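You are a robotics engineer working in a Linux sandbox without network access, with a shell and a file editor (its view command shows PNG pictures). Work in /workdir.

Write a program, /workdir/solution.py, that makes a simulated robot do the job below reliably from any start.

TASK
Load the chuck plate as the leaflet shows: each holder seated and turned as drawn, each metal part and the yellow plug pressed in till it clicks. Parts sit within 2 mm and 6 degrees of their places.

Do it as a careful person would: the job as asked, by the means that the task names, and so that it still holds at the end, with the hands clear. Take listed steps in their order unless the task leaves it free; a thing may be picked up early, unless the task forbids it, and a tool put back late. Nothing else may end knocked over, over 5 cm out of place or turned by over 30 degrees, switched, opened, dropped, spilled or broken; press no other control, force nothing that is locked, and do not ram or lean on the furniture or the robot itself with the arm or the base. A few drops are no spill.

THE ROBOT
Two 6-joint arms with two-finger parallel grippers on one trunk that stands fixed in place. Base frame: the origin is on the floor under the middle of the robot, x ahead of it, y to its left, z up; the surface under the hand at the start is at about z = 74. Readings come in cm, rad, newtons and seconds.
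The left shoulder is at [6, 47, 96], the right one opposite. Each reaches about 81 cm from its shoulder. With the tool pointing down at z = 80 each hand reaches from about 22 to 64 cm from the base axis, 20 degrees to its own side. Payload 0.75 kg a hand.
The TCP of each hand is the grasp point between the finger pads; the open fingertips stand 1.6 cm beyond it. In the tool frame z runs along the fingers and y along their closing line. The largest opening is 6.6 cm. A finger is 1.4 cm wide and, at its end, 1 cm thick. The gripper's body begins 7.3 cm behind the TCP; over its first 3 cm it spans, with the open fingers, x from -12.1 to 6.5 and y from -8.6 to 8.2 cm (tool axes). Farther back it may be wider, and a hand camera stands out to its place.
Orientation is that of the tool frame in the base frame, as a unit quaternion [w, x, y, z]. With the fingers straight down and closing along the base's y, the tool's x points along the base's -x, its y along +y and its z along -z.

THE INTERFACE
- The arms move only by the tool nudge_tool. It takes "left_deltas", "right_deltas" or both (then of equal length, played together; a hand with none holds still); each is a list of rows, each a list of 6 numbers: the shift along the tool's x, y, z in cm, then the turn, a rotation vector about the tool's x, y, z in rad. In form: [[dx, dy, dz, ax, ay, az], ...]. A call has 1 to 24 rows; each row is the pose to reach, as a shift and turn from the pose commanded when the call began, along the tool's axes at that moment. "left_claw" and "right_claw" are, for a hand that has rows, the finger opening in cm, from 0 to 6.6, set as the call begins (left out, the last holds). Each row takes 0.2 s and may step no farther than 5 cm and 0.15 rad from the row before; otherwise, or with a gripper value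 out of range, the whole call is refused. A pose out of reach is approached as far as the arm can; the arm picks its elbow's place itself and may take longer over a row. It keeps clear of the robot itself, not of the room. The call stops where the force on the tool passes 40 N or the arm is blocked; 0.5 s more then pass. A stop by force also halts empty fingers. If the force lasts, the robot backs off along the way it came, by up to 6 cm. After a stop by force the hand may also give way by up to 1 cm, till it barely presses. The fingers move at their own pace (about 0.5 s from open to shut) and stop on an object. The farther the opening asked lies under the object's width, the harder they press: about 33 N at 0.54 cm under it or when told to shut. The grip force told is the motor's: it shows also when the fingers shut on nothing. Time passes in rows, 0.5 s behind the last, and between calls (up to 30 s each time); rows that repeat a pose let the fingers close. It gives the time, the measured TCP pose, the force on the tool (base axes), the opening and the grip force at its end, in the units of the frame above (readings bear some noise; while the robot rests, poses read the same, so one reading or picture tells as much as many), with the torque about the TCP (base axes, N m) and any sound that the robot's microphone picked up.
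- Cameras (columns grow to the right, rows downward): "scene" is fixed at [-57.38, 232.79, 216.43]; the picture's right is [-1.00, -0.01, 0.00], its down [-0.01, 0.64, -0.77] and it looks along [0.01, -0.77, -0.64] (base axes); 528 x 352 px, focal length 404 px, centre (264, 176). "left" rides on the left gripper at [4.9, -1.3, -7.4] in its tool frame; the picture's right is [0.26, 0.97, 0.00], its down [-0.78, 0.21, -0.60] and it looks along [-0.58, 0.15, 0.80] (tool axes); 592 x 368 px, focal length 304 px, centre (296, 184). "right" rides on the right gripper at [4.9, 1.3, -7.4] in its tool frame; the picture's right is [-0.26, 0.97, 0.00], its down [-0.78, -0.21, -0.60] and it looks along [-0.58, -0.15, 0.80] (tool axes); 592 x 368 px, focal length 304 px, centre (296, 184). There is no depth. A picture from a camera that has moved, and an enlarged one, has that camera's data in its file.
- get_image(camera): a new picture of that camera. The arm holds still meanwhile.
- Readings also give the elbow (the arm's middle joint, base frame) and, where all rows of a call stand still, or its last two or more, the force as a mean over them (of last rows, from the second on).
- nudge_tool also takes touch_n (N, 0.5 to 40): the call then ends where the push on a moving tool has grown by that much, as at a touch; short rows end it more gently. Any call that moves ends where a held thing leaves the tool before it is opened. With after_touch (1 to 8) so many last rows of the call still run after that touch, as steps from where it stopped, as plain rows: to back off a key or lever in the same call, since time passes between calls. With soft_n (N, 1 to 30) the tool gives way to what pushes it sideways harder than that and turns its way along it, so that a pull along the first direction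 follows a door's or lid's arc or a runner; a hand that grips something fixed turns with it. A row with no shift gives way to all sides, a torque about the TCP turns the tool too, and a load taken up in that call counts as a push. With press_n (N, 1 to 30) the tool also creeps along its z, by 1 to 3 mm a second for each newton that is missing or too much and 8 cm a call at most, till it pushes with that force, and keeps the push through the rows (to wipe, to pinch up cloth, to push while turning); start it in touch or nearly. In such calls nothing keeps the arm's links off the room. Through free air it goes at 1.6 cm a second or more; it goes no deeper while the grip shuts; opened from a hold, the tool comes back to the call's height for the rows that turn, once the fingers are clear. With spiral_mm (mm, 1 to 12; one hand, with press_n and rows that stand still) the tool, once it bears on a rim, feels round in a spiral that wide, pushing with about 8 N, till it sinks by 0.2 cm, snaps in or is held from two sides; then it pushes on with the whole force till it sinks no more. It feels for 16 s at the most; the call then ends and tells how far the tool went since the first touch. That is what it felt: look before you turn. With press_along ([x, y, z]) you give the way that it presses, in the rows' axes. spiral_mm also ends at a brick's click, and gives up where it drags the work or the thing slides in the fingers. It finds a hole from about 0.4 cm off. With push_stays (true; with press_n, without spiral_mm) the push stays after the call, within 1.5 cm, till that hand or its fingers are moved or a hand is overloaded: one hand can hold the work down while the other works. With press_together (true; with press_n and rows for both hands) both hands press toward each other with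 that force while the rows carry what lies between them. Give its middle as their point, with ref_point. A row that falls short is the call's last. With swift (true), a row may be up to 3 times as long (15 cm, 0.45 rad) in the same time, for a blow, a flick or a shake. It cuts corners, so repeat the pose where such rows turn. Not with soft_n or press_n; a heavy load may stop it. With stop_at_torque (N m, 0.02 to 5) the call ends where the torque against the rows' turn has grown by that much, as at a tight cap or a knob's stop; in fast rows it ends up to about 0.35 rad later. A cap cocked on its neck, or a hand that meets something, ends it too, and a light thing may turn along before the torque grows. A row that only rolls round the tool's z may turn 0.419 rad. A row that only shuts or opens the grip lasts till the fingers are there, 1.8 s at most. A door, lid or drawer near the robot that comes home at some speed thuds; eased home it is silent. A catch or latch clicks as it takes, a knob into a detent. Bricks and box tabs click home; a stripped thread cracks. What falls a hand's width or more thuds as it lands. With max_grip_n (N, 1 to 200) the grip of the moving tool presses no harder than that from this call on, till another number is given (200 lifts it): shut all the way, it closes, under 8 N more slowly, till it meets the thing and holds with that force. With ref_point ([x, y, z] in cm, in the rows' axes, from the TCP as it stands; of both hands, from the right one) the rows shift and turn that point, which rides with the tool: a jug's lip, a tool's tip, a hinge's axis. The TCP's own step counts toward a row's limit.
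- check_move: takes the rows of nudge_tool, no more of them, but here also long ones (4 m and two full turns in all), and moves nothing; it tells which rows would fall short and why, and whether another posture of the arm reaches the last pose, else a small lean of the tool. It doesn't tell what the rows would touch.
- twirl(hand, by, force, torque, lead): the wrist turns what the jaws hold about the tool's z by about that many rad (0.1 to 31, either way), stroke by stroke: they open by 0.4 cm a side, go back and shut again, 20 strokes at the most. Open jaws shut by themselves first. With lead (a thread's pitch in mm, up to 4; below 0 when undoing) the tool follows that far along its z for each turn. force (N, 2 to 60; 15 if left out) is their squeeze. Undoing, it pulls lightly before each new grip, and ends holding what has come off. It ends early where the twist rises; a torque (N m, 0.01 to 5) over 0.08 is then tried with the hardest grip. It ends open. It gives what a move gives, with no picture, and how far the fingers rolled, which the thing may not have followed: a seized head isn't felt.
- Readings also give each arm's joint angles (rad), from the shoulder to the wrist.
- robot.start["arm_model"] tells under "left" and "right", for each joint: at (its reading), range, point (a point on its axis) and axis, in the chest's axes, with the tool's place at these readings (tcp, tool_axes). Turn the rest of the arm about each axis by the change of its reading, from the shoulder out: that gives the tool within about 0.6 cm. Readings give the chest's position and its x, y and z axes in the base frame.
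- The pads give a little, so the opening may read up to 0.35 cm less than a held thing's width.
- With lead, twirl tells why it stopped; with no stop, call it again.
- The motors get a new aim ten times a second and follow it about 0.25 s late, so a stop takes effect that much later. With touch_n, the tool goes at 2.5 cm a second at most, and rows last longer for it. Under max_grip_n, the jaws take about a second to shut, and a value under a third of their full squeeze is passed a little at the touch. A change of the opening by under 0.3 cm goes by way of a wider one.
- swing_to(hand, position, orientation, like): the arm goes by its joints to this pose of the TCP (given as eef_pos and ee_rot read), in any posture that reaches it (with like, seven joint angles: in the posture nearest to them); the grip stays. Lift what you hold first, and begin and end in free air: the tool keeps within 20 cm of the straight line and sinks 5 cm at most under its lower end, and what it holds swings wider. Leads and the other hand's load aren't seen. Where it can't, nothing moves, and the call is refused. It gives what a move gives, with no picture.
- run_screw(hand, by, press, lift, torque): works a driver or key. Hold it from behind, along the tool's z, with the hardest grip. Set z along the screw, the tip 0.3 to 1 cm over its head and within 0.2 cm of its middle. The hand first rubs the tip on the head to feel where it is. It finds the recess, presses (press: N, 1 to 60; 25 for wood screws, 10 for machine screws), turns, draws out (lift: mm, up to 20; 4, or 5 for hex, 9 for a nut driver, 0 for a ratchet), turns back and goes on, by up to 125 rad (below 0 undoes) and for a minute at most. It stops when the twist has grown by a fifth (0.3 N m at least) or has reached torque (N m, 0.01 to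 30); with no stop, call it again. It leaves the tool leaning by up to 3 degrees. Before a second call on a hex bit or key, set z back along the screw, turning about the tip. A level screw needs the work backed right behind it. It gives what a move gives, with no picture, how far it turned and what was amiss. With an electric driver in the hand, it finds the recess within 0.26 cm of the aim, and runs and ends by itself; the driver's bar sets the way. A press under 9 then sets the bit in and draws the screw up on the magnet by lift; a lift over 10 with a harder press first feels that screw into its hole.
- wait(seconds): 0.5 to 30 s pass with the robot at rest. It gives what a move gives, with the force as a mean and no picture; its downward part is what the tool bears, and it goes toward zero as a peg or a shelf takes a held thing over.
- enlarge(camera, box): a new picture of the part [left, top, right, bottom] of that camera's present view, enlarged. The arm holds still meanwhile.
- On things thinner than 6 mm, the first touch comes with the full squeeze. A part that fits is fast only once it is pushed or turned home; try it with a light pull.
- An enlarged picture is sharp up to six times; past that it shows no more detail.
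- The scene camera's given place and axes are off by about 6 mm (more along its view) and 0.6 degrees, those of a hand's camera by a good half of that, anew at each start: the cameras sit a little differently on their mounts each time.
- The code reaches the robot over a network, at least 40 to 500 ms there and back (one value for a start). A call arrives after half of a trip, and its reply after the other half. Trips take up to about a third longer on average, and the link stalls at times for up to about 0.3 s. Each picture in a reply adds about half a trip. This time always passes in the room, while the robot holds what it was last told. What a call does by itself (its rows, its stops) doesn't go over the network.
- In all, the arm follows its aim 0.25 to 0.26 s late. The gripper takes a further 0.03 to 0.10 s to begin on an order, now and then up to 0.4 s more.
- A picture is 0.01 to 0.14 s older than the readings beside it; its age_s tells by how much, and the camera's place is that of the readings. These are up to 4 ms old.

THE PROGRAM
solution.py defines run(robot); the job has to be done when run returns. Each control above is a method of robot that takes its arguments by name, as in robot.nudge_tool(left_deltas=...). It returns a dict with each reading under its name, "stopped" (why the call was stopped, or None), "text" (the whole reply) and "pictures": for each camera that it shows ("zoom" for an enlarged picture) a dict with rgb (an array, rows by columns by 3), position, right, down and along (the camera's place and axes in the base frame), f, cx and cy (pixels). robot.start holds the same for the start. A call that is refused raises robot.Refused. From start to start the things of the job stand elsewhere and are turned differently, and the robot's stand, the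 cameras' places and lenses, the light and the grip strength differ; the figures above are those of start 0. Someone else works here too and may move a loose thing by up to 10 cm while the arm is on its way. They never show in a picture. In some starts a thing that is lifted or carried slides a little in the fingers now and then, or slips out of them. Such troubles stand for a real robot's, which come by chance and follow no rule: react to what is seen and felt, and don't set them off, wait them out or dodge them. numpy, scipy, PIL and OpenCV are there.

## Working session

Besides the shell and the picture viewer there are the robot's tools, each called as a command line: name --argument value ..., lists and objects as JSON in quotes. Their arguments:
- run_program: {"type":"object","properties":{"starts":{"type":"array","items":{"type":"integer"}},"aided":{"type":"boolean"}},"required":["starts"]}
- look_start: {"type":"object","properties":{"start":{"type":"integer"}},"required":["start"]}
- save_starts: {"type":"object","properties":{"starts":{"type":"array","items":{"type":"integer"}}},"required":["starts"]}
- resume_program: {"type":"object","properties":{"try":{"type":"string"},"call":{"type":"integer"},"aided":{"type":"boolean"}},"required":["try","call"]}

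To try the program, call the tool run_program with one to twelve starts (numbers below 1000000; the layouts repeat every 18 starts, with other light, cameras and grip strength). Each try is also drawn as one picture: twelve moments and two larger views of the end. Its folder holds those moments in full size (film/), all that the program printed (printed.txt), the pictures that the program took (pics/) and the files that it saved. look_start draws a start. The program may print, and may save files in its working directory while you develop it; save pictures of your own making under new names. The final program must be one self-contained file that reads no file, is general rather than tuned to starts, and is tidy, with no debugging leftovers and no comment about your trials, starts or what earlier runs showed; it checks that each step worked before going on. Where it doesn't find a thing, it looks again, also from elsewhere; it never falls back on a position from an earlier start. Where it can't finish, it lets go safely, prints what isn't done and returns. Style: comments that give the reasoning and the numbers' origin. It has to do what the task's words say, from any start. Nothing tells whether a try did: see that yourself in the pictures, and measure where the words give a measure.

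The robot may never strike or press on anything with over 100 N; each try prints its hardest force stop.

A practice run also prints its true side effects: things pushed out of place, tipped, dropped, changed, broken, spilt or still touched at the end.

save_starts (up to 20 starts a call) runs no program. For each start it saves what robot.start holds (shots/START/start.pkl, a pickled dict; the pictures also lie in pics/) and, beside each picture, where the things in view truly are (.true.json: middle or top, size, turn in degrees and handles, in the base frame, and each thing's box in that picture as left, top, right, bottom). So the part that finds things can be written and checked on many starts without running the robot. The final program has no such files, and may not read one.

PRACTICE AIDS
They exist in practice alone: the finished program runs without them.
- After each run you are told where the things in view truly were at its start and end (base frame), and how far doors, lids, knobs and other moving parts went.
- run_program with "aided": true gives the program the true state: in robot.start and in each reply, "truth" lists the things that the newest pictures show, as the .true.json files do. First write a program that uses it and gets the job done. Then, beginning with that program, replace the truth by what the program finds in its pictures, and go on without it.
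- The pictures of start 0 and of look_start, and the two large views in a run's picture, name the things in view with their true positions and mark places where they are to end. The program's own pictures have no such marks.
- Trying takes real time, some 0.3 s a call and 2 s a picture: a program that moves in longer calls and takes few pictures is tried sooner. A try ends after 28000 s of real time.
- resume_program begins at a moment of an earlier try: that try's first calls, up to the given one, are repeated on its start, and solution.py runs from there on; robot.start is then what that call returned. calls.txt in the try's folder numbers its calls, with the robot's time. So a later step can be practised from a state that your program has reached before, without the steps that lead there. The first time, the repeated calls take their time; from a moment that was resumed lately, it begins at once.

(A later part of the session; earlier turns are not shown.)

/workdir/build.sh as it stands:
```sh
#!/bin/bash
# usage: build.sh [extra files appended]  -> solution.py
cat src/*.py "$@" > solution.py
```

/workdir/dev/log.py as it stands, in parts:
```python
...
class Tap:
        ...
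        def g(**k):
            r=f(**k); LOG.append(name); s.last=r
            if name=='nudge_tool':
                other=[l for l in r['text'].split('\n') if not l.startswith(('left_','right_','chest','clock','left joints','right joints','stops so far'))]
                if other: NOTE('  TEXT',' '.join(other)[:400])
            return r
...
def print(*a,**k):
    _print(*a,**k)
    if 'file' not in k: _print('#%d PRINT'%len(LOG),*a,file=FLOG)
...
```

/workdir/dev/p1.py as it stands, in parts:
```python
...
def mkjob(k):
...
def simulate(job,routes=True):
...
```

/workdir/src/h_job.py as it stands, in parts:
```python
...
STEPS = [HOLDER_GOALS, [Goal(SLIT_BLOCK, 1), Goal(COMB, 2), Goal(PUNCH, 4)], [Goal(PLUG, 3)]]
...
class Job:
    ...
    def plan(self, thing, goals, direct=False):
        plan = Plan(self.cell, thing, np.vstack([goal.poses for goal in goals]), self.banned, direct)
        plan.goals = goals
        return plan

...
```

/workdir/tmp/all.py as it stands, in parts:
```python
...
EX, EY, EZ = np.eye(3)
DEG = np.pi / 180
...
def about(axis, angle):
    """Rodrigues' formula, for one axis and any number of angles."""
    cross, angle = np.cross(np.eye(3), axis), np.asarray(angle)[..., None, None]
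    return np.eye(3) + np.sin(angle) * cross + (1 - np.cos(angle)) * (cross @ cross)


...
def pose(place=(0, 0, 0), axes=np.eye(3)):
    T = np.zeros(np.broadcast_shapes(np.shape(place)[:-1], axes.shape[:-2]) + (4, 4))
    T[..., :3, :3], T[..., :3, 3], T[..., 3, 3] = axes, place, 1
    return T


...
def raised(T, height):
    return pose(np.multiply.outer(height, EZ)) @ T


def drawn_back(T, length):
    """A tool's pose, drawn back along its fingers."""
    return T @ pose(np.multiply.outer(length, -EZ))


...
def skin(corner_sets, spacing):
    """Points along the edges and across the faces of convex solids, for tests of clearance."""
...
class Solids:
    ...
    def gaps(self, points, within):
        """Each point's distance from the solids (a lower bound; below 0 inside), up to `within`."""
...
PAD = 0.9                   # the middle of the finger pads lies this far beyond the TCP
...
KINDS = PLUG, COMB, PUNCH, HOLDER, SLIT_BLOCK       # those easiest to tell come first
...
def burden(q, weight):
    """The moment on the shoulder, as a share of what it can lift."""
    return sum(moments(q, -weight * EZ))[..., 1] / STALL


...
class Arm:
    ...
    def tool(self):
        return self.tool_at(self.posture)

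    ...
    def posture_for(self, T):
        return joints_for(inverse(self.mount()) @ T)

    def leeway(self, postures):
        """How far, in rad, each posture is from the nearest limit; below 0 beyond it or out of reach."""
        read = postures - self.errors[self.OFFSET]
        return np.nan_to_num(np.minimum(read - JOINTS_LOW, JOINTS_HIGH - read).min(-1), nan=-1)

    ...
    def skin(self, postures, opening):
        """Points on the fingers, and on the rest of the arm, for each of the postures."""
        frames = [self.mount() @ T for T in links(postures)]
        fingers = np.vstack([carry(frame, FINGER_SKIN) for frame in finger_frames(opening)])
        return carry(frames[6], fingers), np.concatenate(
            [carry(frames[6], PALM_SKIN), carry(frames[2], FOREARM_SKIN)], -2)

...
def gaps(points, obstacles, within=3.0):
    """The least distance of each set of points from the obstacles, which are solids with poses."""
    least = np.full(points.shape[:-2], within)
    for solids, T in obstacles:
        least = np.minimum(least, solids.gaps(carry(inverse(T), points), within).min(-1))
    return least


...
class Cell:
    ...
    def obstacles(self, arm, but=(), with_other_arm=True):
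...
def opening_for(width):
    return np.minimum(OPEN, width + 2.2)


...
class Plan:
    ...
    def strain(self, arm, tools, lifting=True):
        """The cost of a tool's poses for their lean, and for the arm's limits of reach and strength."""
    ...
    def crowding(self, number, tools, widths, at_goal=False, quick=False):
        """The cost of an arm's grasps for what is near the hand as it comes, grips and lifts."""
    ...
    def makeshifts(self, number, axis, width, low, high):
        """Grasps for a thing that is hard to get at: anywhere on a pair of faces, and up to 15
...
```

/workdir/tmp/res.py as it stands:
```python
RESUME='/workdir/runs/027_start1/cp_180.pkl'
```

```bash
cd /workdir && cat > sum.sh <<'EOF'
#!/bin/bash
# condensed view of a trace
grep "PLAN\| sink \|placed\|RESTS\|PRINT\|STOPPED\|END" $1/trace.txt | sed 's/: the force on the tool.*//' | awk '/PLAN/{printf "\n%s",$0; nl=1; next} /sink/{gsub(/\[/,"");split($6,a,"|"); if(nl)printf "\n    "; nl=0; printf "%s:%s ",$3,a[1]; next} {printf "\n   %s",$0; nl=1}' | cut -c1-220; echo
EOF
chmod +x sum.sh; grep -v "reg \|refit " runs/028_start1/trace.txt | cut -c1-170 | sed -n 1,60p; ./sum.sh runs/028_start1
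```

```text
#180 CHECKPOINT cpu 2
#180 PLAN comb 7.2 [r4.9 30>30 b0.90>1.09 e1.63>0.99@1,4]
#180 route right 4.95 2 5 burden [0.58 0.59]
#181    mv r 4 t440 q [0.28 1.43 1.34] off [0.00 -0.03 -0.11|-0.3 0.0 0.5] F [ 2.  0. -6.] b0.54 w 6.56 
#182    mv r 13 t443 q [0.39 1.57 1.02] off [-0.09 0.10 -0.04|-0.0 0.1 0.3] F [3. 1. 4.] b0.57 w 6.56 
#183    mv r 13 t446 q [0.49 1.7  0.73] off [-0.03 -0.04 -0.10|-0.0 0.1 -0.2] F [2. 0. 4.] b0.59 w 6.56 
#185    mv r 8 t449 q [0.57 1.68 0.66] off [0.04 -0.07 0.02|-0.2 -0.2 0.1] F [-10.  -0.   3.] b0.61 w 6.56 
#187    mv r 7 t451 q [0.64 1.64 0.63] off [0.11 -0.02 0.02|-0.0 0.0 0.1] F [-11.  -1.   4.] b0.63 w 6.56 
#187 tool err [-0.01 -0.10 0.01|-0.1 0.0 -0.1]
#188    mv r 1 t453 q [0.63 1.66 0.62] off [0.03 0.01 0.06|0.2 -0.3 -0.5] F [16. -1. -2.] b0.62 w 4.89 [0. 0. 0.]
#189    mv r 16 t457 q [0.51 1.62 0.73] off [0.27 0.20 0.41|0.4 -0.5 0.2] F [ 11.   0. -12.] b0.89 w 4.89 
#190 in hand True 4.89 [0.07 0.03 -0.00|0.1 0.8 0.2]
#190 route right 5.11 2 3 burden [0.89 1.08]
#191    mv r 21 t462 q [0.63 0.93 1.12] off [-0.03 0.13 -0.08|0.6 -0.3 -0.4] F [-22.  -1. -11.] b1.03 w 4.89 
#192    mv r 5 t464 q [0.75 0.92 1.  ] off [0.12 0.35 0.49|1.2 -0.8 -0.1] F [-2.  0. -2.] b1.08 w 4.89 
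#194    mv r 7 t466 q [0.76 0.99 0.94] off [-0.14 -0.09 -0.25|0.1 -0.1 -0.0] F [ 0.  0. -1.] b1.08 w 4.89 
#195 hover err [-0.11 -0.09 -0.27|0.1 0.1 0.1] True
#196    mv r 3 t467 q [0.77 0.97 0.96] off [-0.13 -0.05 -0.13|-0.1 0.5 -0.1] F [-22.   2.  -7.] b1.08 w 4.89 
#197 hover err [-0.13 -0.07 -0.10|-0.1 0.6 -0.1] True
#198    mv r 2 t468 q [0.77 0.97 0.95] off [0.12 0.07 0.02|0.4 -0.2 0.2] F [ 5. -0. -8.] b1.08 w 4.89 
#199 hover err [0.19 0.10 0.02|0.5 -0.2 0.3] True
#200    mv r 4 t470 q [0.77 0.97 0.95] off [0.01 -0.13 -0.06|-0.3 0.2 0.1] F [-5. -0. -2.] b1.08 w 4.89 [0. 0. 0.]
#200 sink 0 [0.01 -0.13 2.55|-0.3 0.2 0.1] [0. 0. 0.]
#201    mv r 5 t472 q [0.78 0.97 0.94] off [-0.01 0.05 0.24|0.0 0.2 0.1] F [ 0. -0.  2.] b1.09 w 4.89 [0. 0. 0.]
#201 sink 0 [-0.02 0.13 2.29|0.2 0.2 0.1] [-0.    0.08  0.  ]
#202    mv r 3 t473 q [0.78 1.   0.91] off [-0.17 -0.06 -0.29|-0.1 -0.1 0.2] F [13.  1. -8.] b1.08 w 4.89 [0. 0. 0.]
#202 sink 0 [-0.15 -0.06 1.49|-0.1 -0.1 0.2] [0.01 0.   0.  ]
#203    mv r 7 t475 q [0.79 1.   0.91] off [-0.14 -0.01 -0.10|-0.3 0.3 -0.2] F [-4.  0. -2.] b1.09 w 4.89 [0. 0. 0.]
#203 sink 0 [-0.04 0.02 0.89|-0.2 0.0 -0.3] [0.1  0.03 0.  ]
#204    mv r 5 t476 q [0.79 1.02 0.88] off [-0.09 -0.03 -0.13|-0.1 0.1 -0.2] F [ 4. -0. -2.] b1.09 w 4.89 [0. 0. 0.]
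#204 sink 0 [-0.09 -0.03 0.26|-0.1 0.1 -0.3] [0. 0. 0.]
#205    mv r 4 t478 q [0.8  1.02 0.88] off [0.00 -0.03 0.11|0.1 0.0 -0.1] F [0. 1. 1.] b1.09 w 4.89 [0. 0. 0.]
#205 sink 0 [0.00 -0.02 0.11|0.1 0.0 -0.1] [0. 0. 0.]
#206    mv r 2 t479 q [0.8  1.01 0.89] off [-0.02 -0.04 0.12|-0.2 0.1 0.1] F [-20.   0.  -4.] b1.09 w 4.89 [0. 0. 0.]
#206 sink 0 [-0.02 -0.05 0.12|-0.2 0.1 0.1] [0. 0. 0.]
#207    mv r 2 t480 q [0.8  1.01 0.89] off [-0.01 -0.04 0.10|-0.1 0.2 -0.1] F [10.  0. -2.] b1.09 w 4.89 [-0. -0. -4.]
#207 sink 4 [-0.02 -0.04 0.10|-0.1 0.2 -0.1] [0. 0. 0.]
#208    mv r 2 t481 q [0.8  1.02 0.89] off [-0.03 -0.05 0.08|-0.0 0.3 -0.0] F [11. -1.  6.] b1.09 w 4.89 [-0. -0. -8.]
#208 sink 8 [-0.04 -0.05 0.08|0.0 0.3 -0.0] [0. 0. 0.]
#209   TEXT heard: snap
#209    mv r 2 t482 q [0.8  1.01 0.89] off [-0.08 -0.05 0.01|-0.4 0.2 0.1] F [-8.  2.  3.] b1.09 w 4.89 [ -0.  -0. -12.]
#209 sink 12 [-0.09 -0.06 0.01|-0.4 0.2 0.1] [0. 0. 0.]
#210 placed True [-0.01 -0.10 0.03|-0.1 0.1 -0.1]
#211    mv r 2 t483 q [0.8  1.01 0.9 ] off [0.02 -0.10 0.02|-0.4 -0.1 -0.0] F [15.  0. -2.] b0.75 w 4.89 [0. 0. 0.]
#212    mv r 1 t484 q [0.8  1.02 0.9 ] off [-0.22 -0.29 -0.44|-0.7 0.5 0.2] F [ 4. -0.  0.] b0.75 w 6.60 [0. 0. 0.]
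#213    mv r 14 t488 q [0.65 1.12 0.97] off [-0.09 -0.20 0.03|-0.5 0.4 0.1] F [19.  0. -2.] b0.70 w 6.60 
#214 RESTS [-0.02 -0.01 -0.00|0.3 0.2 -0.1]
#214 CHECKPOINT cpu 5
#214 PLAN lock 6.8 [l4.9 11>10 b0.93>0.60 e0.93>1.83@1,14]
#214 route right 5.61 1 1 burden [0.7  0.22]
#215    mv r 13 t492 q [0.2  1.43 1.28] off [0.23 0.11 0.27|-0.4 0.3 0.1] F [14.  0.  2.] b0.51 w 6.60 
#216    mv r 13 t495 q [-0.35  1.84  1.6 ] off [0.04 0.03 0.42|-0.4 0.2 0.1] F [9. 1. 3.] b0.22 w 6.60 
#216 route left 6.18 1 1 burden [0.22 0.74]
#217    mv l 13 t498 q [0.31 1.3  1.42] off [0.29 -0.22 0.30|-0.1 -0.2 -0.4] F [-13.   0.  -3.] b0.55 w 6.60 
#218    mv l 13 t502 q [0.83 0.89 1.29] off [-0.01 -0.25 0.38|-0.1 -0.3 -0.2] F [-20.  -0.   1.] b0.74 w 6.60 
#220    mv l 9 t505 q [0.88 0.91 1.22] off [-0.06 -0.18 0.33|-0.2 -0.3 -0.5] F [ 4. -0.  5.] b0.75 w 6.60 
#222    mv l 7 t507 q [0.93 0.9  1.19] off [0.04 -0.22 0.20|-0.1 -0.1 -0.1] F [-11.  -1.   3.] b0.76 w 6.60 
#222 tool err [-0.07 -0.22 -0.20|0.1 -0.2 0.1]
#223    mv l 3 t508 q [0.93 0.91 1.18] off [0.10 -0.06 0.07|-0.1 -0.2 0.1] F [26. -1. -4.] b0.76 w 6.60 
#223 tool err [-0.11 -0.06 -0.05|0.1 -0.2 -0.1]

#180 PLAN comb 7.2 [r4.9 30>30 b0.90>1.09 e1.63>0.99@1,4]
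    0:2.55 0:2.29 0:1.49 0:0.89 0:0.26 0:0.11 0:0.12 4:0.10 8:0.08 12:0.01 
   #210 placed True [-0.01 -0.10 0.03|-0.1 0.1 -0.1]
   #214 RESTS [-0.02 -0.01 -0.00|0.3 0.2 -0.1]
#214 PLAN lock 6.8 [l4.9 11>10 b0.93>0.60 e0.93>1.83@1,14]
    0:2.51 0:1.89 0:1.31 0:0.80 0:0.32 0:0.13 0:0.12 4:0.10 8:-0.02 
   #242 placed True [0.06 -0.01 0.01|0.1 -0.6 0.5]
   #246 RESTS [0.12 -0.00 -0.05|0.2 -0.7 0.5]
#246 PLAN plug 6.1 [r2.2 1>0 b0.42>0.75 e2.23>0.92@1,-4]
    0:1.82 0:1.16 0:0.61 0:0.01 0:-0.07 4:-0.06 8:-0.08 12:-0.09 16:-0.18 
   #273 placed True [-0.03 -0.06 -0.13|-0.8 0.3 -0.0]
   #277 RESTS [-0.01 -0.06 -0.16|-0.7 0.2 -0.0]
   #288 PRINT The chuck plate is loaded.
   #288 END cpu 31
```

```bash
cd /workdir && cat > dev/z1.py <<'EOF'
# test: aim the sinking 0.28 cm off along the slot
_sink=Job.sink
def sink(self,arm,site,most):
    self.nn=getattr(self,'nn',0)+1
    return _sink(self,arm,site@pose(0.28*(-1)**self.nn*EY),most)
Job.sink=sink
Job.inspect=lambda self:True
EOF
./build.sh dev/log.py tmp/res.py dev/z1.py
```

```text
(no output)
```

resume_program --try "027_start1" --call 180

```text
start 1: the program ran to its end; ended at 612 s after 102 calls; force stops 1, the hardest at 40 N; side effects: none; picture: runs/029_start1/film.png
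truly, at the start (base frame, cm): sprung holder middle [57.8, 14.2, 79.0], turned -4.0 degrees; sprung holder middle [58.9, 5.7, 79.0], turned 56.0 degrees; sprung holder middle [60.6, 28.7, 79.0], turned -107.0 degrees; slit block middle [61.2, -21.1, 79.1], turned 143.0 degrees; brass comb middle [52.2, -21.5, 78.3], turned -108.0 degrees; dovetail punch middle [47.0, -5.7, 78.8], turned 74.0 degrees; blanking plug middle [33.8, -31.4, 76.0], turned -38.0 degrees; chuck plate middle [35.7, 5.0, 77.9], turned -90.0 degrees; chuck kit board middle [42.0, 3.0, 76.9], turned -90.0 degrees
truly, at the end (base frame, cm): sprung holder middle [36.4, 18.6, 80.8], turned 0.0 degrees; sprung holder middle [36.5, -8.5, 80.8], turned 0.0 degrees; sprung holder middle [36.4, 9.5, 80.8], turned -90.0 degrees; slit block middle [36.4, 18.6, 88.5], turned -180.0 degrees; brass comb middle [36.4, 9.5, 86.7], turned -90.0 degrees; dovetail punch middle [36.4, -8.6, 87.3], turned 0.0 degrees; blue parts case middle [34.0, -46.0, 74.8], turned -8.0 degrees; brown mailer left inner wall middle [38.1, -57.6, 74.1], turned to 0.0 degrees (shut 90.0, open 0.0); red parts case middle [48.0, -45.5, 74.8], turned 7.0 degrees; brown mailer left wall top middle [38.1, -60.7, 74.1], turned to 0.0 degrees (shut 90.0, open 0.0); brown mailer left outer wall middle [38.1, -64.0, 74.1], turned to -0.0 degrees (shut 90.0, open 0.0); brown mailer left front ear middle [30.1, -65.0, 74.1], turned to -0.0 degrees (shut 90.0, open 0.0); brown mailer left back ear middle [46.1, -64.9, 74.1], turned to 0.0 degrees (shut 90.0, open 0.0)
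truly, parts that move: brown mailer left inner wall turns from 90 (shut) to 0 (open) degrees: 0 at the start, 0 to 0 on the way, 0 at the end; brown mailer left outer wall turns from 90 (shut) to 0 (open) degrees: -0 at the start, -0 to -0 on the way, -0 at the end; brown mailer left front ear turns from 90 (shut) to 0 (open) degrees: -0 at the start, -0 to -0 on the way, -0 at the end; brown mailer left wall top turns from 90 (shut) to 0 (open) degrees: 0 at the start, 0 to 0 on the way, 0 at the end; brown mailer left back ear turns from 90 (shut) to 0 (open) degrees: 0 at the start, 0 to 0 on the way, 0 at the end
the right arm: stopped in row 16 (right hand): the force on the tool passed its limit at 40 N (the readings are from after the stop); the commanded pose is now the measured one
The chuck plate is loaded.
```

```bash
cd /workdir && ./sum.sh runs/029_start1; grep -v "reg \|refit " runs/029_start1/trace.txt | grep -B1 " sink " | cut -c1-170 | sed -n 1,60p
```

```text
#180 PLAN comb 7.2 [r4.9 30>30 b0.90>1.09 e1.63>0.99@1,4]
    0:2.72 0:2.31 0:2.05 0:1.53 0:1.21 0:1.20 3:1.10 
   #205 PRINT the right arm: stopped in row 16 (right hand)
   #206 placed False [0.06 -0.14 0.16|-0.3 0.0 -0.2]
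    0:0.16 4:0.13 8:0.10 12:0.02 
   #211 placed True [-0.04 -0.15 0.05|0.1 -0.2 -0.2]
   #215 RESTS [-0.03 -0.04 0.02|0.2 0.3 -0.1]
#215 PLAN lock 6.7 [l4.9 11>10 b0.93>0.60 e0.93>1.83@1,14]
    0:2.53 0:1.99 0:1.47 0:0.97 0:0.61 0:0.17 0:0.16 4:0.03 
   #241 placed True [0.05 0.08 0.06|-0.4 -0.6 0.1]
   #245 RESTS [0.10 0.01 -0.05|0.2 -0.6 0.3]
#245 PLAN plug 6.1 [r2.2 1>0 b0.42>0.75 e2.23>0.92@1,-4]
    0:1.94 0:1.55 0:1.04 0:0.54 0:-0.06 0:0.03 4:-0.02 8:-0.08 12:-0.06 16:-0.17 
   #275 placed True [-0.04 -0.07 -0.16|-0.7 0.2 0.3]
   #279 RESTS [-0.01 -0.05 -0.15|-0.8 0.2 0.3]
   #282 PRINT The chuck plate is loaded.
   #282 END cpu 12

#198    mv r 5 t469 q [0.78 0.96 0.95] off [-0.05 0.21 0.19|0.4 -0.1 -0.0] F [-22.   1.  -6.] b1.09 w 4.89 [0. 0. 0.]
#198 sink 0 [-0.04 0.23 2.72|0.4 -0.1 -0.0] [0. 0. 0.]
#199    mv r 4 t470 q [0.78 0.97 0.94] off [0.05 0.09 0.09|0.3 -0.1 -0.2] F [16. -0. -3.] b1.09 w 4.89 [0. 0. 0.]
#199 sink 0 [0.08 -0.04 2.31|0.0 -0.2 -0.2] [ 0.03 -0.14  0.  ]
#200    mv r 4 t471 q [0.78 0.98 0.94] off [-0.08 0.04 0.24|0.1 -0.1 -0.2] F [-3.  0. -2.] b1.08 w 4.89 [0. 0. 0.]
#200 sink 0 [-0.10 -0.07 2.05|-0.1 -0.0 -0.1] [-0.02 -0.11  0.  ]
#201    mv r 3 t472 q [0.78 1.   0.92] off [-0.11 -0.01 -0.02|0.4 0.1 0.1] F [ 3.  1. -1.] b1.08 w 4.89 [0. 0. 0.]
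#201 sink 0 [-0.08 -0.07 1.53|0.3 0.1 0.0] [ 0.04 -0.07  0.  ]
#202    mv r 5 t474 q [0.79 0.99 0.91] off [-0.05 0.05 0.18|0.3 0.0 -0.0] F [-2. -1.  2.] b1.09 w 4.89 [0. 0. 0.]
#202 sink 0 [0.03 0.03 1.21|0.2 -0.2 -0.1] [ 0.08 -0.03  0.  ]
#203    mv r 4 t476 q [0.79 0.99 0.91] off [0.04 0.20 0.48|0.6 -0.2 0.1] F [12. -1.  6.] b1.09 w 4.89 [0. 0. 0.]
#203 sink 0 [0.11 0.17 1.20|0.5 -0.3 -0.0] [ 0.07 -0.05  0.  ]
#204    mv r 17 t480 q [0.79 1.   0.92] off [-0.22 0.05 0.10|0.2 0.3 0.2] F [-21.   1.  -3.] b1.09 w 4.89 [-0. -0. -3.]
#204 sink 3 [-0.23 -0.09 1.10|-0.1 0.3 0.1] [ 0.   -0.15  0.  ]
--
#207    mv r 5 t485 q [0.8 1.  0.9] off [0.30 0.03 0.16|0.2 -0.3 -0.2] F [28. -1. -8.] b1.09 w 4.89 [0. 0. 0.]
#207 sink 0 [0.30 0.03 0.16|0.2 -0.3 -0.2] [0. 0. 0.]
#208    mv r 2 t486 q [0.8  1.01 0.9 ] off [0.21 -0.05 0.13|0.2 -0.2 0.0] F [16. -1. -7.] b1.09 w 4.89 [-0. -0. -4.]
#208 sink 4 [0.22 -0.05 0.13|0.2 -0.2 0.0] [0. 0. 0.]
#209    mv r 2 t487 q [0.8  1.01 0.9 ] off [0.18 -0.05 0.10|-0.1 -0.4 -0.1] F [-1.  0.  2.] b1.09 w 4.89 [-0. -0. -8.]
#209 sink 8 [0.19 -0.05 0.10|-0.1 -0.4 -0.1] [0. 0. 0.]
--
#210    mv r 2 t488 q [0.8  1.01 0.9 ] off [0.19 -0.13 0.02|-0.2 -0.3 -0.2] F [1. 0. 6.] b1.09 w 4.89 [ -0.  -0. -12.]
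#210 sink 12 [0.20 -0.14 0.02|-0.2 -0.3 -0.2] [0. 0. 0.]
--
#233    mv l 5 t534 q [0.18 1.8  1.01] off [-0.07 -0.08 -0.08|0.0 0.1 0.3] F [1. 1. 2.] b0.59 w 4.90 [0. 0. 0.]
#233 sink 0 [-0.07 -0.08 2.53|0.0 0.1 0.3] [0. 0. 0.]
#234    mv l 5 t536 q [0.18 1.82 0.99] off [-0.06 0.08 -0.03|-0.2 0.0 0.2] F [ 1. -1.  2.] b0.59 w 4.90 [0. 0. 0.]
#234 sink 0 [-0.01 0.12 1.99|-0.1 -0.1 0.3] [0.04 0.05 0.  ]
#235    mv l 5 t538 q [0.19 1.83 0.97] off [0.00 0.00 -0.03|0.1 -0.2 -0.1] F [ 2. -0.  2.] b0.60 w 4.90 [0. 0. 0.]
#235 sink 0 [0.06 -0.02 1.47|0.0 -0.3 -0.1] [ 0.05 -0.02  0.  ]
#236    mv l 5 t539 q [0.2  1.84 0.95] off [-0.03 -0.11 -0.00|-0.4 -0.1 0.0] F [-2. -1. -0.] b0.60 w 4.90 [0. 0. 0.]
#236 sink 0 [-0.01 -0.14 0.97|-0.4 -0.1 0.0] [ 0.01 -0.01  0.  ]
#237    mv l 5 t541 q [0.2  1.84 0.94] off [-0.07 -0.22 0.13|-0.3 -0.3 -0.3] F [ 3. -0.  3.] b0.60 w 4.90 [0. 0. 0.]
#237 sink 0 [-0.04 -0.16 0.61|-0.1 -0.4 -0.2] [0.02 0.07 0.  ]
#238    mv l 4 t542 q [0.22 1.84 0.94] off [-0.04 -0.17 0.05|0.1 -0.0 -0.1] F [-0. -0.  1.] b0.60 w 4.90 [0. 0. 0.]
#238 sink 0 [-0.03 -0.17 0.17|0.1 -0.0 -0.1] [0. 0. 0.]
#239    mv l 2 t543 q [0.21 1.84 0.93] off [0.02 -0.15 0.16|-0.3 0.1 -0.1] F [10. -1. -2.] b0.60 w 4.90 [0. 0. 0.]
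#239 sink 0 [0.02 -0.16 0.16|-0.3 0.1 -0.1] [0. 0. 0.]
--
#240    mv l 2 t544 q [0.21 1.85 0.92] off [0.00 -0.14 0.03|-0.4 -0.1 -0.2] F [10. -0.  7.] b0.60 w 4.90 [-0. -0. -4.]
#240 sink 4 [0.01 -0.15 0.03|-0.4 -0.1 -0.2] [0. 0. 0.]
--
#265    mv r 10 t588 q [0.86 0.91 1.36] off [-0.08 0.06 -0.03|-0.1 -0.1 0.2] F [25. -0. -3.] b0.75 w 2.07 [0. 0. 0.]
#265 sink 0 [-0.08 0.06 1.94|-0.0 -0.1 0.2] [0. 0. 0.]
#266    mv r 5 t589 q [0.86 0.92 1.34] off [-0.05 0.04 0.11|0.2 0.0 0.0] F [-1.  1.  4.] b0.75 w 2.07 [0. 0. 0.]
#266 sink 0 [-0.01 0.02 1.55|0.1 -0.1 0.0] [ 0.05 -0.04  0.  ]
#267    mv r 4 t591 q [0.87 0.93 1.33] off [-0.15 0.16 -0.00|0.3 -0.0 0.1] F [-12.   1.   4.] b0.75 w 2.07 [0. 0. 0.]
#267 sink 0 [-0.10 0.13 1.04|0.2 -0.1 0.1] [ 0.05 -0.05  0.  ]
#268    mv r 5 t592 q [0.88 0.93 1.32] off [-0.20 0.26 -0.01|0.3 -0.0 0.3] F [-6.  2.  3.] b0.75 w 2.07 [0. 0. 0.]
#268 sink 0 [-0.09 0.16 0.54|0.1 -0.3 0.3] [ 0.11 -0.12  0.  ]
#269    mv r 5 t594 q [0.88 0.94 1.3 ] off [-0.07 0.17 -0.10|0.5 -0.2 0.1] F [13.  0.  6.] b0.75 w 2.07 [0. 0. 0.]
#269 sink 0 [-0.06 0.20 -0.06|0.5 -0.2 0.1] [0. 0. 0.]
#270    mv r 2 t595 q [0.88 0.94 1.31] off [-0.09 0.15 0.03|0.3 -0.0 0.1] F [-15.   0.   0.] b0.75 w 2.07 [0. 0. 0.]
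#270 sink 0 [-0.10 0.17 0.03|0.3 -0.0 0.1] [0. 0. 0.]
#271    mv r 2 t596 q [0.88 0.93 1.31] off [-0.08 0.16 -0.02|0.2 0.0 0.3] F [-15.   1.   2.] b0.75 w 2.07 [-0. -0. -4.]
#271 sink 4 [-0.09 0.17 -0.02|0.2 0.0 0.3] [0. 0. 0.]
#272    mv r 2 t597 q [0.88 0.93 1.3 ] off [-0.07 0.16 -0.08|0.3 -0.0 0.3] F [22.  2.  4.] b0.75 w 2.07 [-0. -0. -8.]
#272 sink 8 [-0.08 0.18 -0.08|0.3 -0.0 0.3] [0. 0. 0.]
#273    mv r 2 t598 q [0.88 0.94 1.3 ] off [-0.09 0.16 -0.06|0.2 -0.3 0.1] F [-10.   1.   3.] b0.75 w 2.07 [ -0.  -0. -12.]
```

```bash
cd /workdir && cat tmp/p1_all.txt | cut -c1-210; cat dev/q1.py
```

```text
0 done 7 t68 
    lder 20.4 [l5.6 10>10 b0.54>0.60 e2.20>2.05@6,22L; l5.6 50>40 b0.54>0.67 e2.39>1.94@1,4]
    lder 11.2 [l5.6 50>40 b0.54>0.67 e2.39>1.94@1,4]
    lder 31.0 [l5.6 MK[-1.3  0.   2.1] 35>35 b0.98>0.56 e0.94>2.28@6,25L; l5.6 30>60 b0.78>0.72 e1.30>1.78@16,22U; l5.0 20>20 b0.73>0.96 e1.71>0.82@1,-14] R3/12s/room0.4
    lder 13.3 [l5.6 30>60 b0.78>0.72 e1.30>1.78@16,22U; l5.0 20>20 b0.73>0.96 e1.71>0.82@1,-14]
    comb 12.4 [r2.5 40>40 b1.01>1.13 e1.51>0.59@1,4]
    lock 7.6 [l4.9 40>40 b0.96>0.54 e0.99>2.12@1,14]
    plug 8.3 [r2.2 1>0 b0.80>0.76 e0.63>0.91@1,-4]
2 done 7 t35 
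    lder 10.0 [l5.0 40>40 b1.00>0.62 e0.78>2.04@1,14] R4/3s/room2.2
    comb 27.9 [r4.9 20>20 b1.11>0.87 e0.89>1.67@12,-23L; r4.9 30>60 b0.99>0.96 e0.93>1.63@1,4] R4/2s/room1.6
    comb 12.9 [r4.9 30>60 b0.99>0.96 e0.93>1.63@1,4] R4/3s/room1.5
    lock 7.5 [r2.5 40>40 b0.44>0.98 e2.47>0.87@1,14]
    plug 10.7 [r2.2 20>20 b0.52>0.64 e1.98>1.54@1,-4]
4 done 7 t55 
    comb 18.6 [r2.5 10>10 b1.06>0.76 e1.00>1.89@-6,-26U; l2.5 30>30 b1.07>0.65 e1.18>2.09@1,4] R4/3s/room2.2
    lock 12.1 [r2.5 30>30 b0.73>0.92 e1.69>1.15@9,-14U; l2.5 20>20 b0.92>0.58 e1.04>1.81@1,14]
    unch 16.3 [l2.5 40>40 b1.15>0.87 e0.82>1.67@1,-14] R4/1s/room2.6
    comb 9.4 [l2.5 20>20 b1.10>0.67 e0.95>1.99@1,4] R4/4s/room1.9
    lock 8.6 [l2.5 50>50 b0.87>0.47 e1.44>2.25@1,14]
    plug 11.4 [r2.2 20>20 b0.71>0.81 e1.33>0.68@1,-4]
5 done 7 t140 
    lder 7.1 [l5.6 30>30 b0.94>0.81 e1.03>1.50@1,4]
    lder 17.7 [r5.0 MK[0.  1.8 4.3] 25>43 b0.92>0.53 e1.09>2.25@1,-14U; r5.0 0>0 b0.65>0.65 e1.78>1.78@1,-14]
    comb 21.6 [r4.9 MK[-0.3  0.   0.1] 35>35 b1.10>0.56 e1.01>2.27@-6,-23U; r2.5 0>0 b0.56>1.03 e2.26>0.89@1,4] R5/3s/room1.2
    lock 21.6 [r4.9 10>10 b0.48>0.83 e2.37>1.36@12,-14L; r4.9 30>60 b0.83>0.87 e1.32>1.44@18,-5U; r2.5 30>30 b0.92>0.92 e1.11>1.01@1,14]
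    lock 14.7 [r4.9 30>60 b0.83>0.87 e1.32>1.44@18,-5U; r2.5 30>30 b0.92>0.92 e1.11>1.01@1,14]
    plug 7.5 [r2.2 1>0 b0.79>0.64 e0.70>1.46@1,-4]
6 done 7 t66 
    lder 54.5 [l1.6 MK[ 0.   0.  -1.6] 34>34 b1.02>0.53 e0.73>2.37@3,25L; l5.6 30>60 b0.79>0.74 e1.25>1.82@16,22U; l5.0 20>20 b0.79>0.93 e1.50>0.95@1,-14] R6/20s/room1.9
    lder 17.1 [l5.5 MK[-2.  -0.3  2.2] 1>1 b0.67>0.67 e1.78>1.79@6,22L; l5.6 50>40 b0.59>0.92 e2.21>1.06@1,-14]
    lder 7.8 [l5.6 50>40 b0.59>0.92 e2.21>1.06@1,-14]
    comb 17.0 [r2.5 0>0 b0.71>0.82 e1.93>1.68@-6,-23U; l4.9 30>30 b1.14>0.79 e0.88>1.77@1,4]
    lock 17.2 [r4.9 20>20 b0.83>0.94 e1.39>0.93@9,-14U; l2.5 50>50 b0.98>0.58 e0.97>2.03@1,14]
    comb 10.9 [r4.9 50>50 b0.85>1.17 e1.53>0.82@1,4]
    lock 9.7 [l2.5 50>50 b0.98>0.58 e0.97>2.03@1,14] R4/4s/room2.6
    plug 11.1 [r2.2 20>20 b0.73>0.79 e1.19>0.82@1,-4]
7 done 7 t44 
    lder 32.4 [l5.5 MK[1.9 2.  2.2] 33>33 b0.99>0.66 e0.89>1.87@3,25L; l5.0 30>60 b0.82>0.75 e1.16>1.84@16,22U; l5.0 40>40 b0.76>1.04 e1.70>0.53@1,-14] R3/4s/room2.0
    lder 17.9 [l5.0 30>60 b0.82>0.75 e1.16>1.84@16,22U; l5.0 40>40 b0.76>1.04 e1.70>0.53@1,-14]
    lder 9.6 [l5.0 40>40 b0.76>1.04 e1.70>0.53@1,-14]
    unch 12.0 [r4.9 10>10 b1.07>0.78 e0.82>1.58@1,-14] R4/1s/room1.3
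    lock 5.8 [r2.5 20>20 b0.89>0.97 e1.01>0.62@1,14] NOROUTE(loaded)
8 done 7 t36 
    lder 15.7 [r5.6 50>50 b1.01>0.78 e0.74>1.71@1,4] R3/3s/room2.2
    plug 10.9 [r2.2 10>10 b0.80>0.67 e0.75>1.34@1,-4]
9 done 6 t30 
    lder 8.6 [l5.0 40>40 b0.98>0.96 e1.00>1.03@1,-14]
    comb 19.0 [r4.9 39>50 b0.78>0.83 e1.75>2.01@18,-29U; r4.9 10>10 b0.92>1.08 e1.49>0.77@1,4]
    plug 8.1 [r2.2 0>0 b0.47>0.70 e2.08>1.21@1,-4]
10 done 7 t76 
    lder 10.9 [l5.6 24>20 b0.94>0.98 e0.91>0.67@1,4]
    comb 42.3 [r4.9 MK[-0.7  0.  -1. ] 37>36 b1.12>1.03 e1.03>0.97@15,-14L; r4.9 20>70 b1.01>0.87 e1.18>1.82@1,4]
    comb 20.4 [r4.9 20>70 b1.01>0.87 e1.18>1.82@1,4]
    plug 9.1 [r2.2 1>0 b0.47>0.63 e2.09>1.48@1,-4]
11 done 7 t55 
    lder 7.1 [r5.0 30>30 b0.97>0.59 e0.95>2.07@1,-14]
    lder 22.9 [r5.0 MK[0.  1.4 1.2] 7>7 b0.89>0.82 e1.09>1.35@18,-23L; r5.0 50>40 b0.80>0.83 e1.49>1.41@1,4]
    lder 13.7 [r5.0 50>40 b0.80>0.83 e1.49>1.41@1,4]
    comb 19.2 [r4.9 10>10 b1.08>0.95 e0.96>1.32@18,-26L; r4.9 40>50 b0.94>0.89 e1.35>1.74@1,4]
    comb 8.1 [r4.9 40>50 b0.94>0.89 e1.35>1.74@1,4]
12 done 6 t17 
    lder 14.4 [l5.6 30>30 b0.94>0.97 e1.08>0.96@16,4U; r5.0 30>30 b0.94>0.74 e1.08>1.42@1,-14]
14 done 7 t42 
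    lder 34.6 [l5.5 MK[1.9 2.  2.2] 46>45 b1.01>0.62 e0.76>2.11@3,25L; l5.0 30>60 b0.83>0.75 e1.12>1.82@16,22U; l5.0 10>10 b0.84>0.89 e1.27>1.06@1,4] R3/6s/room2.6
    lder 12.6 [l5.0 30>60 b0.83>0.75 e1.12>1.82@16,22U; l5.0 10>10 b0.84>0.89 e1.27>1.06@1,4]
    comb 32.4 [r4.9 MK[-0.6  0.  -0.5] 32>32 b1.12>1.04 e1.06>0.98@15,-8L; r4.9 30>60 b1.04>0.87 e1.01>1.84@1,4] R4/1s/room1.7
    comb 13.5 [r4.9 30>60 b1.04>0.87 e1.01>1.84@1,4]
15 done 7 t24 
    lder 13.8 [l5.6 40>40 b1.03>0.83 e0.68>1.02@1,14]
    lock 6.8 [r2.5 30>30 b0.50>1.00 e2.18>0.59@1,14] NOROUTE(loaded)
16 done 5 t58 
    lder 28.7 [r5.5 MK[-1.9 -1.7  2.2] 46>45 b1.01>0.83 e0.95>1.07@12,-17L; r5.6 30>60 b0.64>0.71 e2.07>1.95@1,4] R4/6s/room1.5
    lder 12.6 [r5.6 30>60 b0.64>0.71 e2.07>1.95@1,4]
    comb 33.6 [r4.9 MK[-0.7  0.  -1.4] 23>22 b1.12>1.01 e0.90>0.95@18,-17L; r4.9 20>70 b1.00>0.81 e1.10>1.99@1,4] R4/1s/room2.4
    comb 9.8 [r4.9 20>70 b1.00>0.81 e1.10>1.99@1,4]
17 done 7 t65 
    lder 20.4 [r5.5 MK[-2.   2.   2.2] 10>10 b0.93>0.64 e0.95>1.94@12,-26L; r5.0 40>50 b0.64>0.58 e2.02>2.17@1,-14]
    comb 7.1 [r2.5 10>10 b0.98>1.01 e1.17>1.04@1,4]
    plug 8.2 [r2.2 1>0 b0.80>0.64 e0.56>1.44@1,-4]
exec(open('dev/p1.py').read().split("if __name__")[0])
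ims=[]
for k in range(18):
    cell=mkcell(k); im=np.full((300,380,3),255,np.uint8); f=lambda p:np.c_[190-p[:,1]*3,215-p[:,0]*4*.75].astype(np.int32)
    for b in [cell.board,cell.leaflet]+cell.things:
        col={'plug':(0,220,255),'brass comb':(0,140,200),'dovetail punch':(0,0,0),'holder':(200,80,80),'slit block':(0,160,0)}.get(b.kind and b.kind.name,(170,170,170))
        for c in b.shape.pieces:
            h=cv2.convexHull(f(carry(b.pose,c)))
            cv2.fillConvexPoly(im,h,col) if b.kind else cv2.polylines(im,[h],True,col)
    for a in cell.arms:
        m=a.mount()[:3,3]
        for r in (50,60): cv2.circle(im,tuple(map(int,f(m[None])[0])),r*3,(200,160,255))
    cv2.putText(im,str(k),(5,20),0,.7,(0,0,255)); ims.append(im[70:280])
    print(k,[(b.kind.name[-4:],[int(norm((b.pose[:3,3]-a.mount()[:3,3])[:2])) for a in cell.arms],'%.0f'%(np.arccos(b.pose[2,2])/DEG)) for b in cell.things if min(norm((b.pose[:3,3]-a.mount()[:3,3])[:2]) for a in cell.arms)>55])
sheet(ims,'tmp/s.png',4,1.0,['']*18)
```

```bash
cd /workdir && python dev/q1.py; cat dev/data.py dev/prod.py
```

```text
0 [('plug', [65, 59], '1'), ('comb', [87, 61], '0'), ('lder', [65, 85], '90'), ('lock', [64, 66], '0')]
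1 [('unch', [66, 57], '0'), ('lder', [57, 92], '0'), ('lder', [60, 79], '1'), ('lder', [66, 74], '1'), ('lock', [87, 60], '0')]
2 [('comb', [90, 62], '90'), ('lder', [68, 76], '0'), ('lder', [73, 61], '0'), ('lder', [66, 57], '0')]
3 [('unch', [93, 56], '0'), ('lder', [79, 62], '0'), ('lder', [57, 87], '0'), ('lder', [57, 67], '4')]
4 [('plug', [80, 57], '1'), ('comb', [64, 58], '0'), ('unch', [68, 76], '0'), ('lder', [58, 71], '0'), ('lder', [61, 83], '0'), ('lder', [56, 92], '0')]
5 [('plug', [78, 58], '1'), ('comb', [71, 63], '0'), ('lder', [63, 80], '0'), ('lder', [57, 65], '61')]
6 [('plug', [79, 58], '0'), ('lder', [71, 85], '90'), ('lder', [61, 99], '0'), ('lder', [59, 70], '0')]
7 [('unch', [63, 59], '1'), ('lder', [70, 73], '90'), ('lder', [64, 81], '0')]
8 [('plug', [87, 61], '1'), ('comb', [69, 56], '0'), ('lder', [73, 69], '0'), ('lder', [61, 61], '0')]
9 [('lder', [68, 73], '0'), ('lder', [60, 83], '0'), ('lock', [81, 71], '90')]
10 [('comb', [92, 66], '89'), ('lder', [97, 61], '1'), ('lder', [59, 86], '0'), ('lder', [62, 66], '44')]
11 [('plug', [72, 56], '0'), ('comb', [93, 59], '90'), ('lder', [75, 66], '0'), ('lder', [65, 57], '90')]
12 [('comb', [81, 65], '89'), ('lder', [64, 81], '0')]
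13 [('lder', [77, 64], '0'), ('lder', [59, 62], '44')]
14 [('comb', [81, 65], '90'), ('lder', [69, 78], '90'), ('lder', [72, 58], '0'), ('lder', [56, 87], '0')]
15 [('lder', [71, 69], '0')]
16 [('comb', [83, 64], '89'), ('lder', [72, 77], '90'), ('lder', [78, 72], '90')]
17 [('plug', [82, 59], '1'), ('lder', [61, 83], '0'), ('lder', [61, 62], '90')]
# offline access to the survey data
RUNS={0:'006',1:'006',2:'007',5:'008',10:'008',16:'008'}
NAMES={'sprung holder':'holder','slit block':'slit block','brass comb':'comb','dovetail punch':'punch','blanking plug':'plug','chuck plate leaflet':'leaflet'}
def mkshot(d):
    s=Shot.__new__(Shot); s.pictures=[Picture(p) for p in d['pics']]; s.pose=d['pose']; s.covariance=d['cov']; s.maps={}
    s.fingers=[(FINGER_SOLIDS,T) for T in d['fingers']]
    s.others=[(S,T) for S,T in zip((PALM_SOLIDS,FOREARM_SOLIDS,FINGER_SOLIDS,FINGER_SOLIDS),d['others'])]; s.registered=d['reg']
    return s
def truths(lists):
    out=[]; P=None
    for L in lists:
        for t in L or []:
            if t['name']=='chuck plate': P=np.array([*t['centre'][:2],75])
    for L in lists:
        for t in L or []:
            if t['name'] in NAMES and not any(n==NAMES[t['name']] and norm(c-(np.array(t['centre'])-P))<1 for n,c,_,_ in out): out.append((NAMES[t['name']],np.array(t['centre'])-P,t['yaw'],t['tilt']))
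    return out,P
def survey_data(k):
    L,X=pickle.load(open(f'/workdir/runs/{RUNS.get(k,"010")}_start{k}/log.pkl','rb'))
    return [mkshot(d) for d in X['shots']],*truths(X['truth']),X
def overlay(shot,bodies,pic=0,scale=1,screens=()):
    p=shot.pictures[pic]; im=cv2.resize(np.ascontiguousarray((255*(p.rgb[:,:,::-1]/255.)**0.8).astype(np.uint8)),None,fx=scale,fy=scale,interpolation=cv2.INTER_CUBIC)
    for b,c in zip(bodies,itertools.cycle([(0,0,255),(0,255,0),(255,0,255),(255,255,0),(0,255,255),(255,128,0)])):
        some=shot.edges(b,list(screens)+screens_of([o for o in bodies if o is not b]))
        for u,v in (p.project(carry(inverse(shot.pose)@b.pose,b.shape.points[some]))+.5)*scale-.5:
            if 0<=u<im.shape[1]-1 and 0<=v<im.shape[0]-1: im[int(v+.5),int(u+.5)]=c
    return cv2.rotate(im,cv2.ROTATE_180)
import glob,os,sys,pickle,time
os.environ.setdefault('OMP_NUM_THREADS','1')
sys.path.insert(0,'/workdir')
exec(compile(''.join(open(f).read() for f in sorted(glob.glob('/workdir/src/*.py'))),'/workdir/tmp/all.py','exec'))
open('/workdir/tmp/all.py','w').write(''.join(open(f).read() for f in sorted(glob.glob('/workdir/src/*.py'))))
from tools import sheet,loadpics
np.set_printoptions(precision=3,suppress=True,linewidth=200)
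```

View /workdir/tmp/s.png

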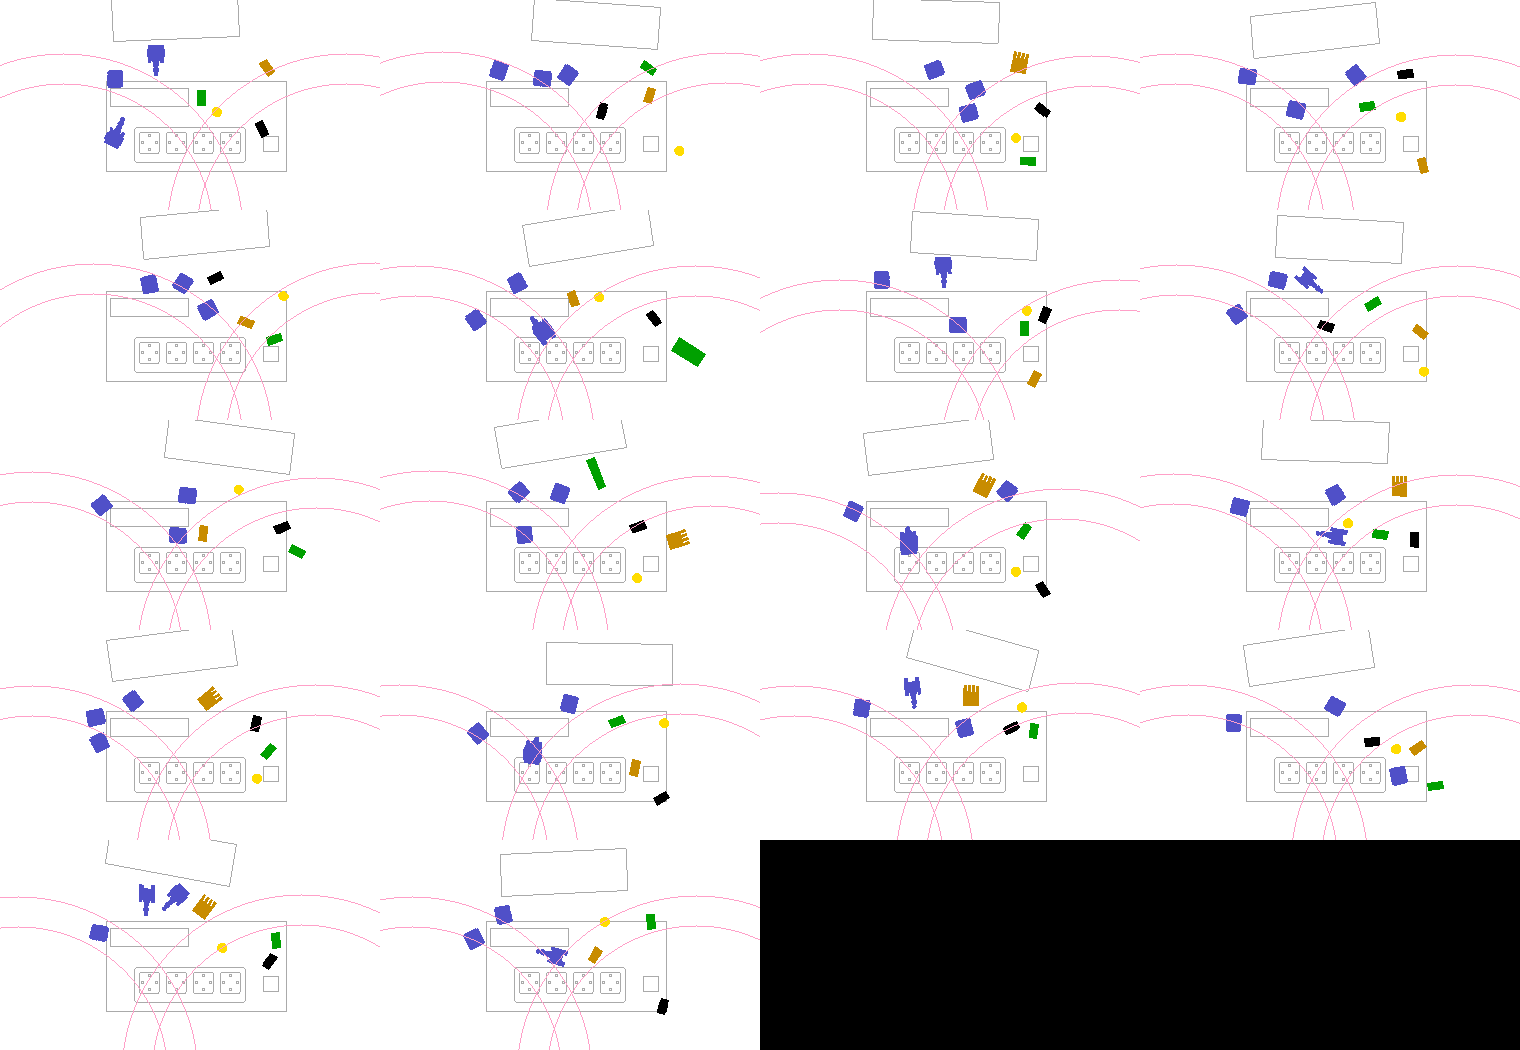

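```bash
cd /workdir && cat > dev/p5.py <<'EOF'
exec(open('dev/p1.py').read().split("if __name__")[0])
def explain(p,number,G,w,draw):
    arm=p.arms[number]; T=p.thing.pose@G; q=arm.posture_for(T); ob=p.obstacles[number]
    st=np.stack([T,drawn_back(T,1.5),drawn_back(T,3.),drawn_back(T,6.),raised(T,3.)]); qs=arm.posture_for(st)
    f,r=arm.skin(qs[~np.isnan(qs).any(1)],opening_for(w))
    print('  %s w%.1f pad %s lean %.0f q %s b%.2f draw %.1f strain %.1f crowd %.1f leeway %s gapsF %.2f R %.2f'%(arm.side[0],w,drawn_back(G,-PAD)[:3,3].round(1),np.arccos(-T[2,2])/DEG,q.round(2),burden(q,p.kind.weight),draw,p.strain(arm,T[None])[0],p.crowding(number,T[None],np.array([w]))[0],arm.leeway(qs).round(2),gaps(f,ob).min(),gaps(r,ob).min()))
for k in map(int,sys.argv[1:]):
    job=mkjob(k); simulate(job,routes=False); cell=job.cell
    for th in cell.things:
        if th in job.fitted.values() or abs(th.pose[2,2])>.9: continue
        print(k,th.kind.name,th.pose[:3,3],'axis',th.pose[:3,2])
        goals=[g for g in sum(STEPS,[]) if g.kind is th.kind and g not in job.fitted]
        p=job.plan(th,goals,direct=True)
        for number,face in itertools.product((0,1),th.kind.faces):
            G,W,D=p.makeshifts(number,*face)
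            if len(G): explain(p,number,G[0],W[0],D[0])
EOF
python dev/p5.py 9 12 16
```

```text
9 slit block [30.505 -8.821  1.427] axis [ 0.924  0.382 -0.001]
  r w2.5 pad [ 0.  -1.1 -1.8] lean 46 q [ 0.59  1.03  1.05 -0.46  0.29  0.6 ] b0.99 draw 2.1 strain 3.6 crowd 0.1 leeway [0.11 0.13 0.11 0.09 0.18] gapsF 2.48 R 3.00
  r w4.9 pad [ 0.4  0.  -4.5] lean 75 q [0.36 1.13 1.24 2.07 0.79 2.25] b0.95 draw 5.6 strain 6.0 crowd 2646499716.4 leeway [0.01 0.05 0.09 0.15 0.09] gapsF -2.11 R -3.66
12 brass comb [25.351 -6.573  0.236] axis [ 0.633 -0.774  0.017]
  r w2.5 pad [ 0.  -1.1  0.7] lean 75 q [0.29 1.15 1.26 1.93 0.93 2.27] b1.07 draw 4.0 strain 7.6 crowd 65593952014.8 leeway [0.   0.03 0.07 0.12 0.08] gapsF -2.47 R -4.96
16 holder [28.26  14.433  1.783] axis [ 0.999 -0.046 -0.008]
  l w1.6 pad [ 0.   0.  -1.6] lean 41 q [-0.69  1.15  0.76  0.31  0.55  2.41] b1.03 draw 22.4 strain 6.3 crowd 61.4 leeway [0.   0.08 0.14 0.26 0.06] gapsF 1.16 R -0.90
  l w1.6 pad [ 0.   0.  -1.6] lean 40 q [-0.65  1.14  0.77  0.01  0.52  2.35] b1.03 draw 9.5 strain 5.9 crowd 17.9 leeway [0.01 0.08 0.15 0.27 0.07] gapsF 0.99 R -0.22
```

```bash
cd /workdir && cat > dev/o5.py <<'EOF'
exec(open('dev/prod.py').read())
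from tools import plot
W={k.name:k.weight for k in KINDS}; R=[]
for f in sorted(glob.glob('runs/0[2-9]*/moves.pkl')):
    M,_=pickle.load(open(f,'rb'))
    for m in M:
        if 'F' not in m: continue
        w=W.get(m['load'],0); F=about(EZ,-m['q'][0])@m['F']
        R.append((burden(m['q'],w),m['q'][2],abs(F[0]),bool(m['stop']),m['q'][4]))
R=np.array(R); print(len(R))
es=[0.3,0.5,0.6,0.7,0.8,0.9,1.0,1.2,1.5,2.5]; bs=[0.5,0.7,0.8,0.9,1.0,1.05,1.2]
print('      '+''.join('  b%.2f-%.2f     '%(a,b) for a,b in zip(bs,bs[1:])))
for e0,e1 in zip(es,es[1:]):
    s='e%.1f '%e0
    for b0,b1 in zip(bs,bs[1:]):
        S=R[(R[:,1]>=e0)&(R[:,1]<e1)&(R[:,0]>=b0)&(R[:,0]<b1)]
        s+=' %3d n%3d s%2d    '%(S[:,2].max(initial=0),len(S),S[:,3].sum())
    print(s)
EOF
python dev/o5.py
```

```text
1369
        b0.50-0.70       b0.70-0.80       b0.80-0.90       b0.90-1.00       b1.00-1.05       b1.05-1.20     
e0.3    0 n  0 s 0      20 n  4 s 0      28 n  4 s 1      20 n  5 s 0      23 n  6 s 3      33 n 23 s 6    
e0.5    0 n  0 s 0      23 n  3 s 0       0 n  0 s 0      26 n  6 s 0      18 n  3 s 0      26 n 13 s 4    
e0.6   17 n  3 s 0      31 n 10 s 0      16 n  1 s 0      31 n 10 s 2       4 n  2 s 0      17 n  5 s 0    
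e0.7    5 n  2 s 0      26 n 30 s 0      17 n  2 s 0      28 n 11 s 1       0 n  0 s 0      25 n 17 s 2    
e0.8   19 n 11 s 0      24 n 31 s 0      27 n 15 s 0      30 n 33 s 0      23 n  2 s 0      22 n 24 s 1    
e0.9   20 n  6 s 0      25 n 66 s 0      27 n 28 s 0      28 n 15 s 0      22 n  4 s 0      23 n 28 s 1    
e1.0   21 n 36 s 0      19 n 72 s 0      25 n 44 s 0      24 n 38 s 0      17 n  2 s 0      28 n 21 s 0    
e1.2   18 n127 s 0      19 n 25 s 0      22 n 27 s 1      20 n 11 s 0       0 n  0 s 0       0 n  0 s 0    
e1.5   17 n256 s 0      14 n 44 s 0      15 n 24 s 0       0 n  0 s 0       0 n  0 s 0       0 n  0 s 0    
```

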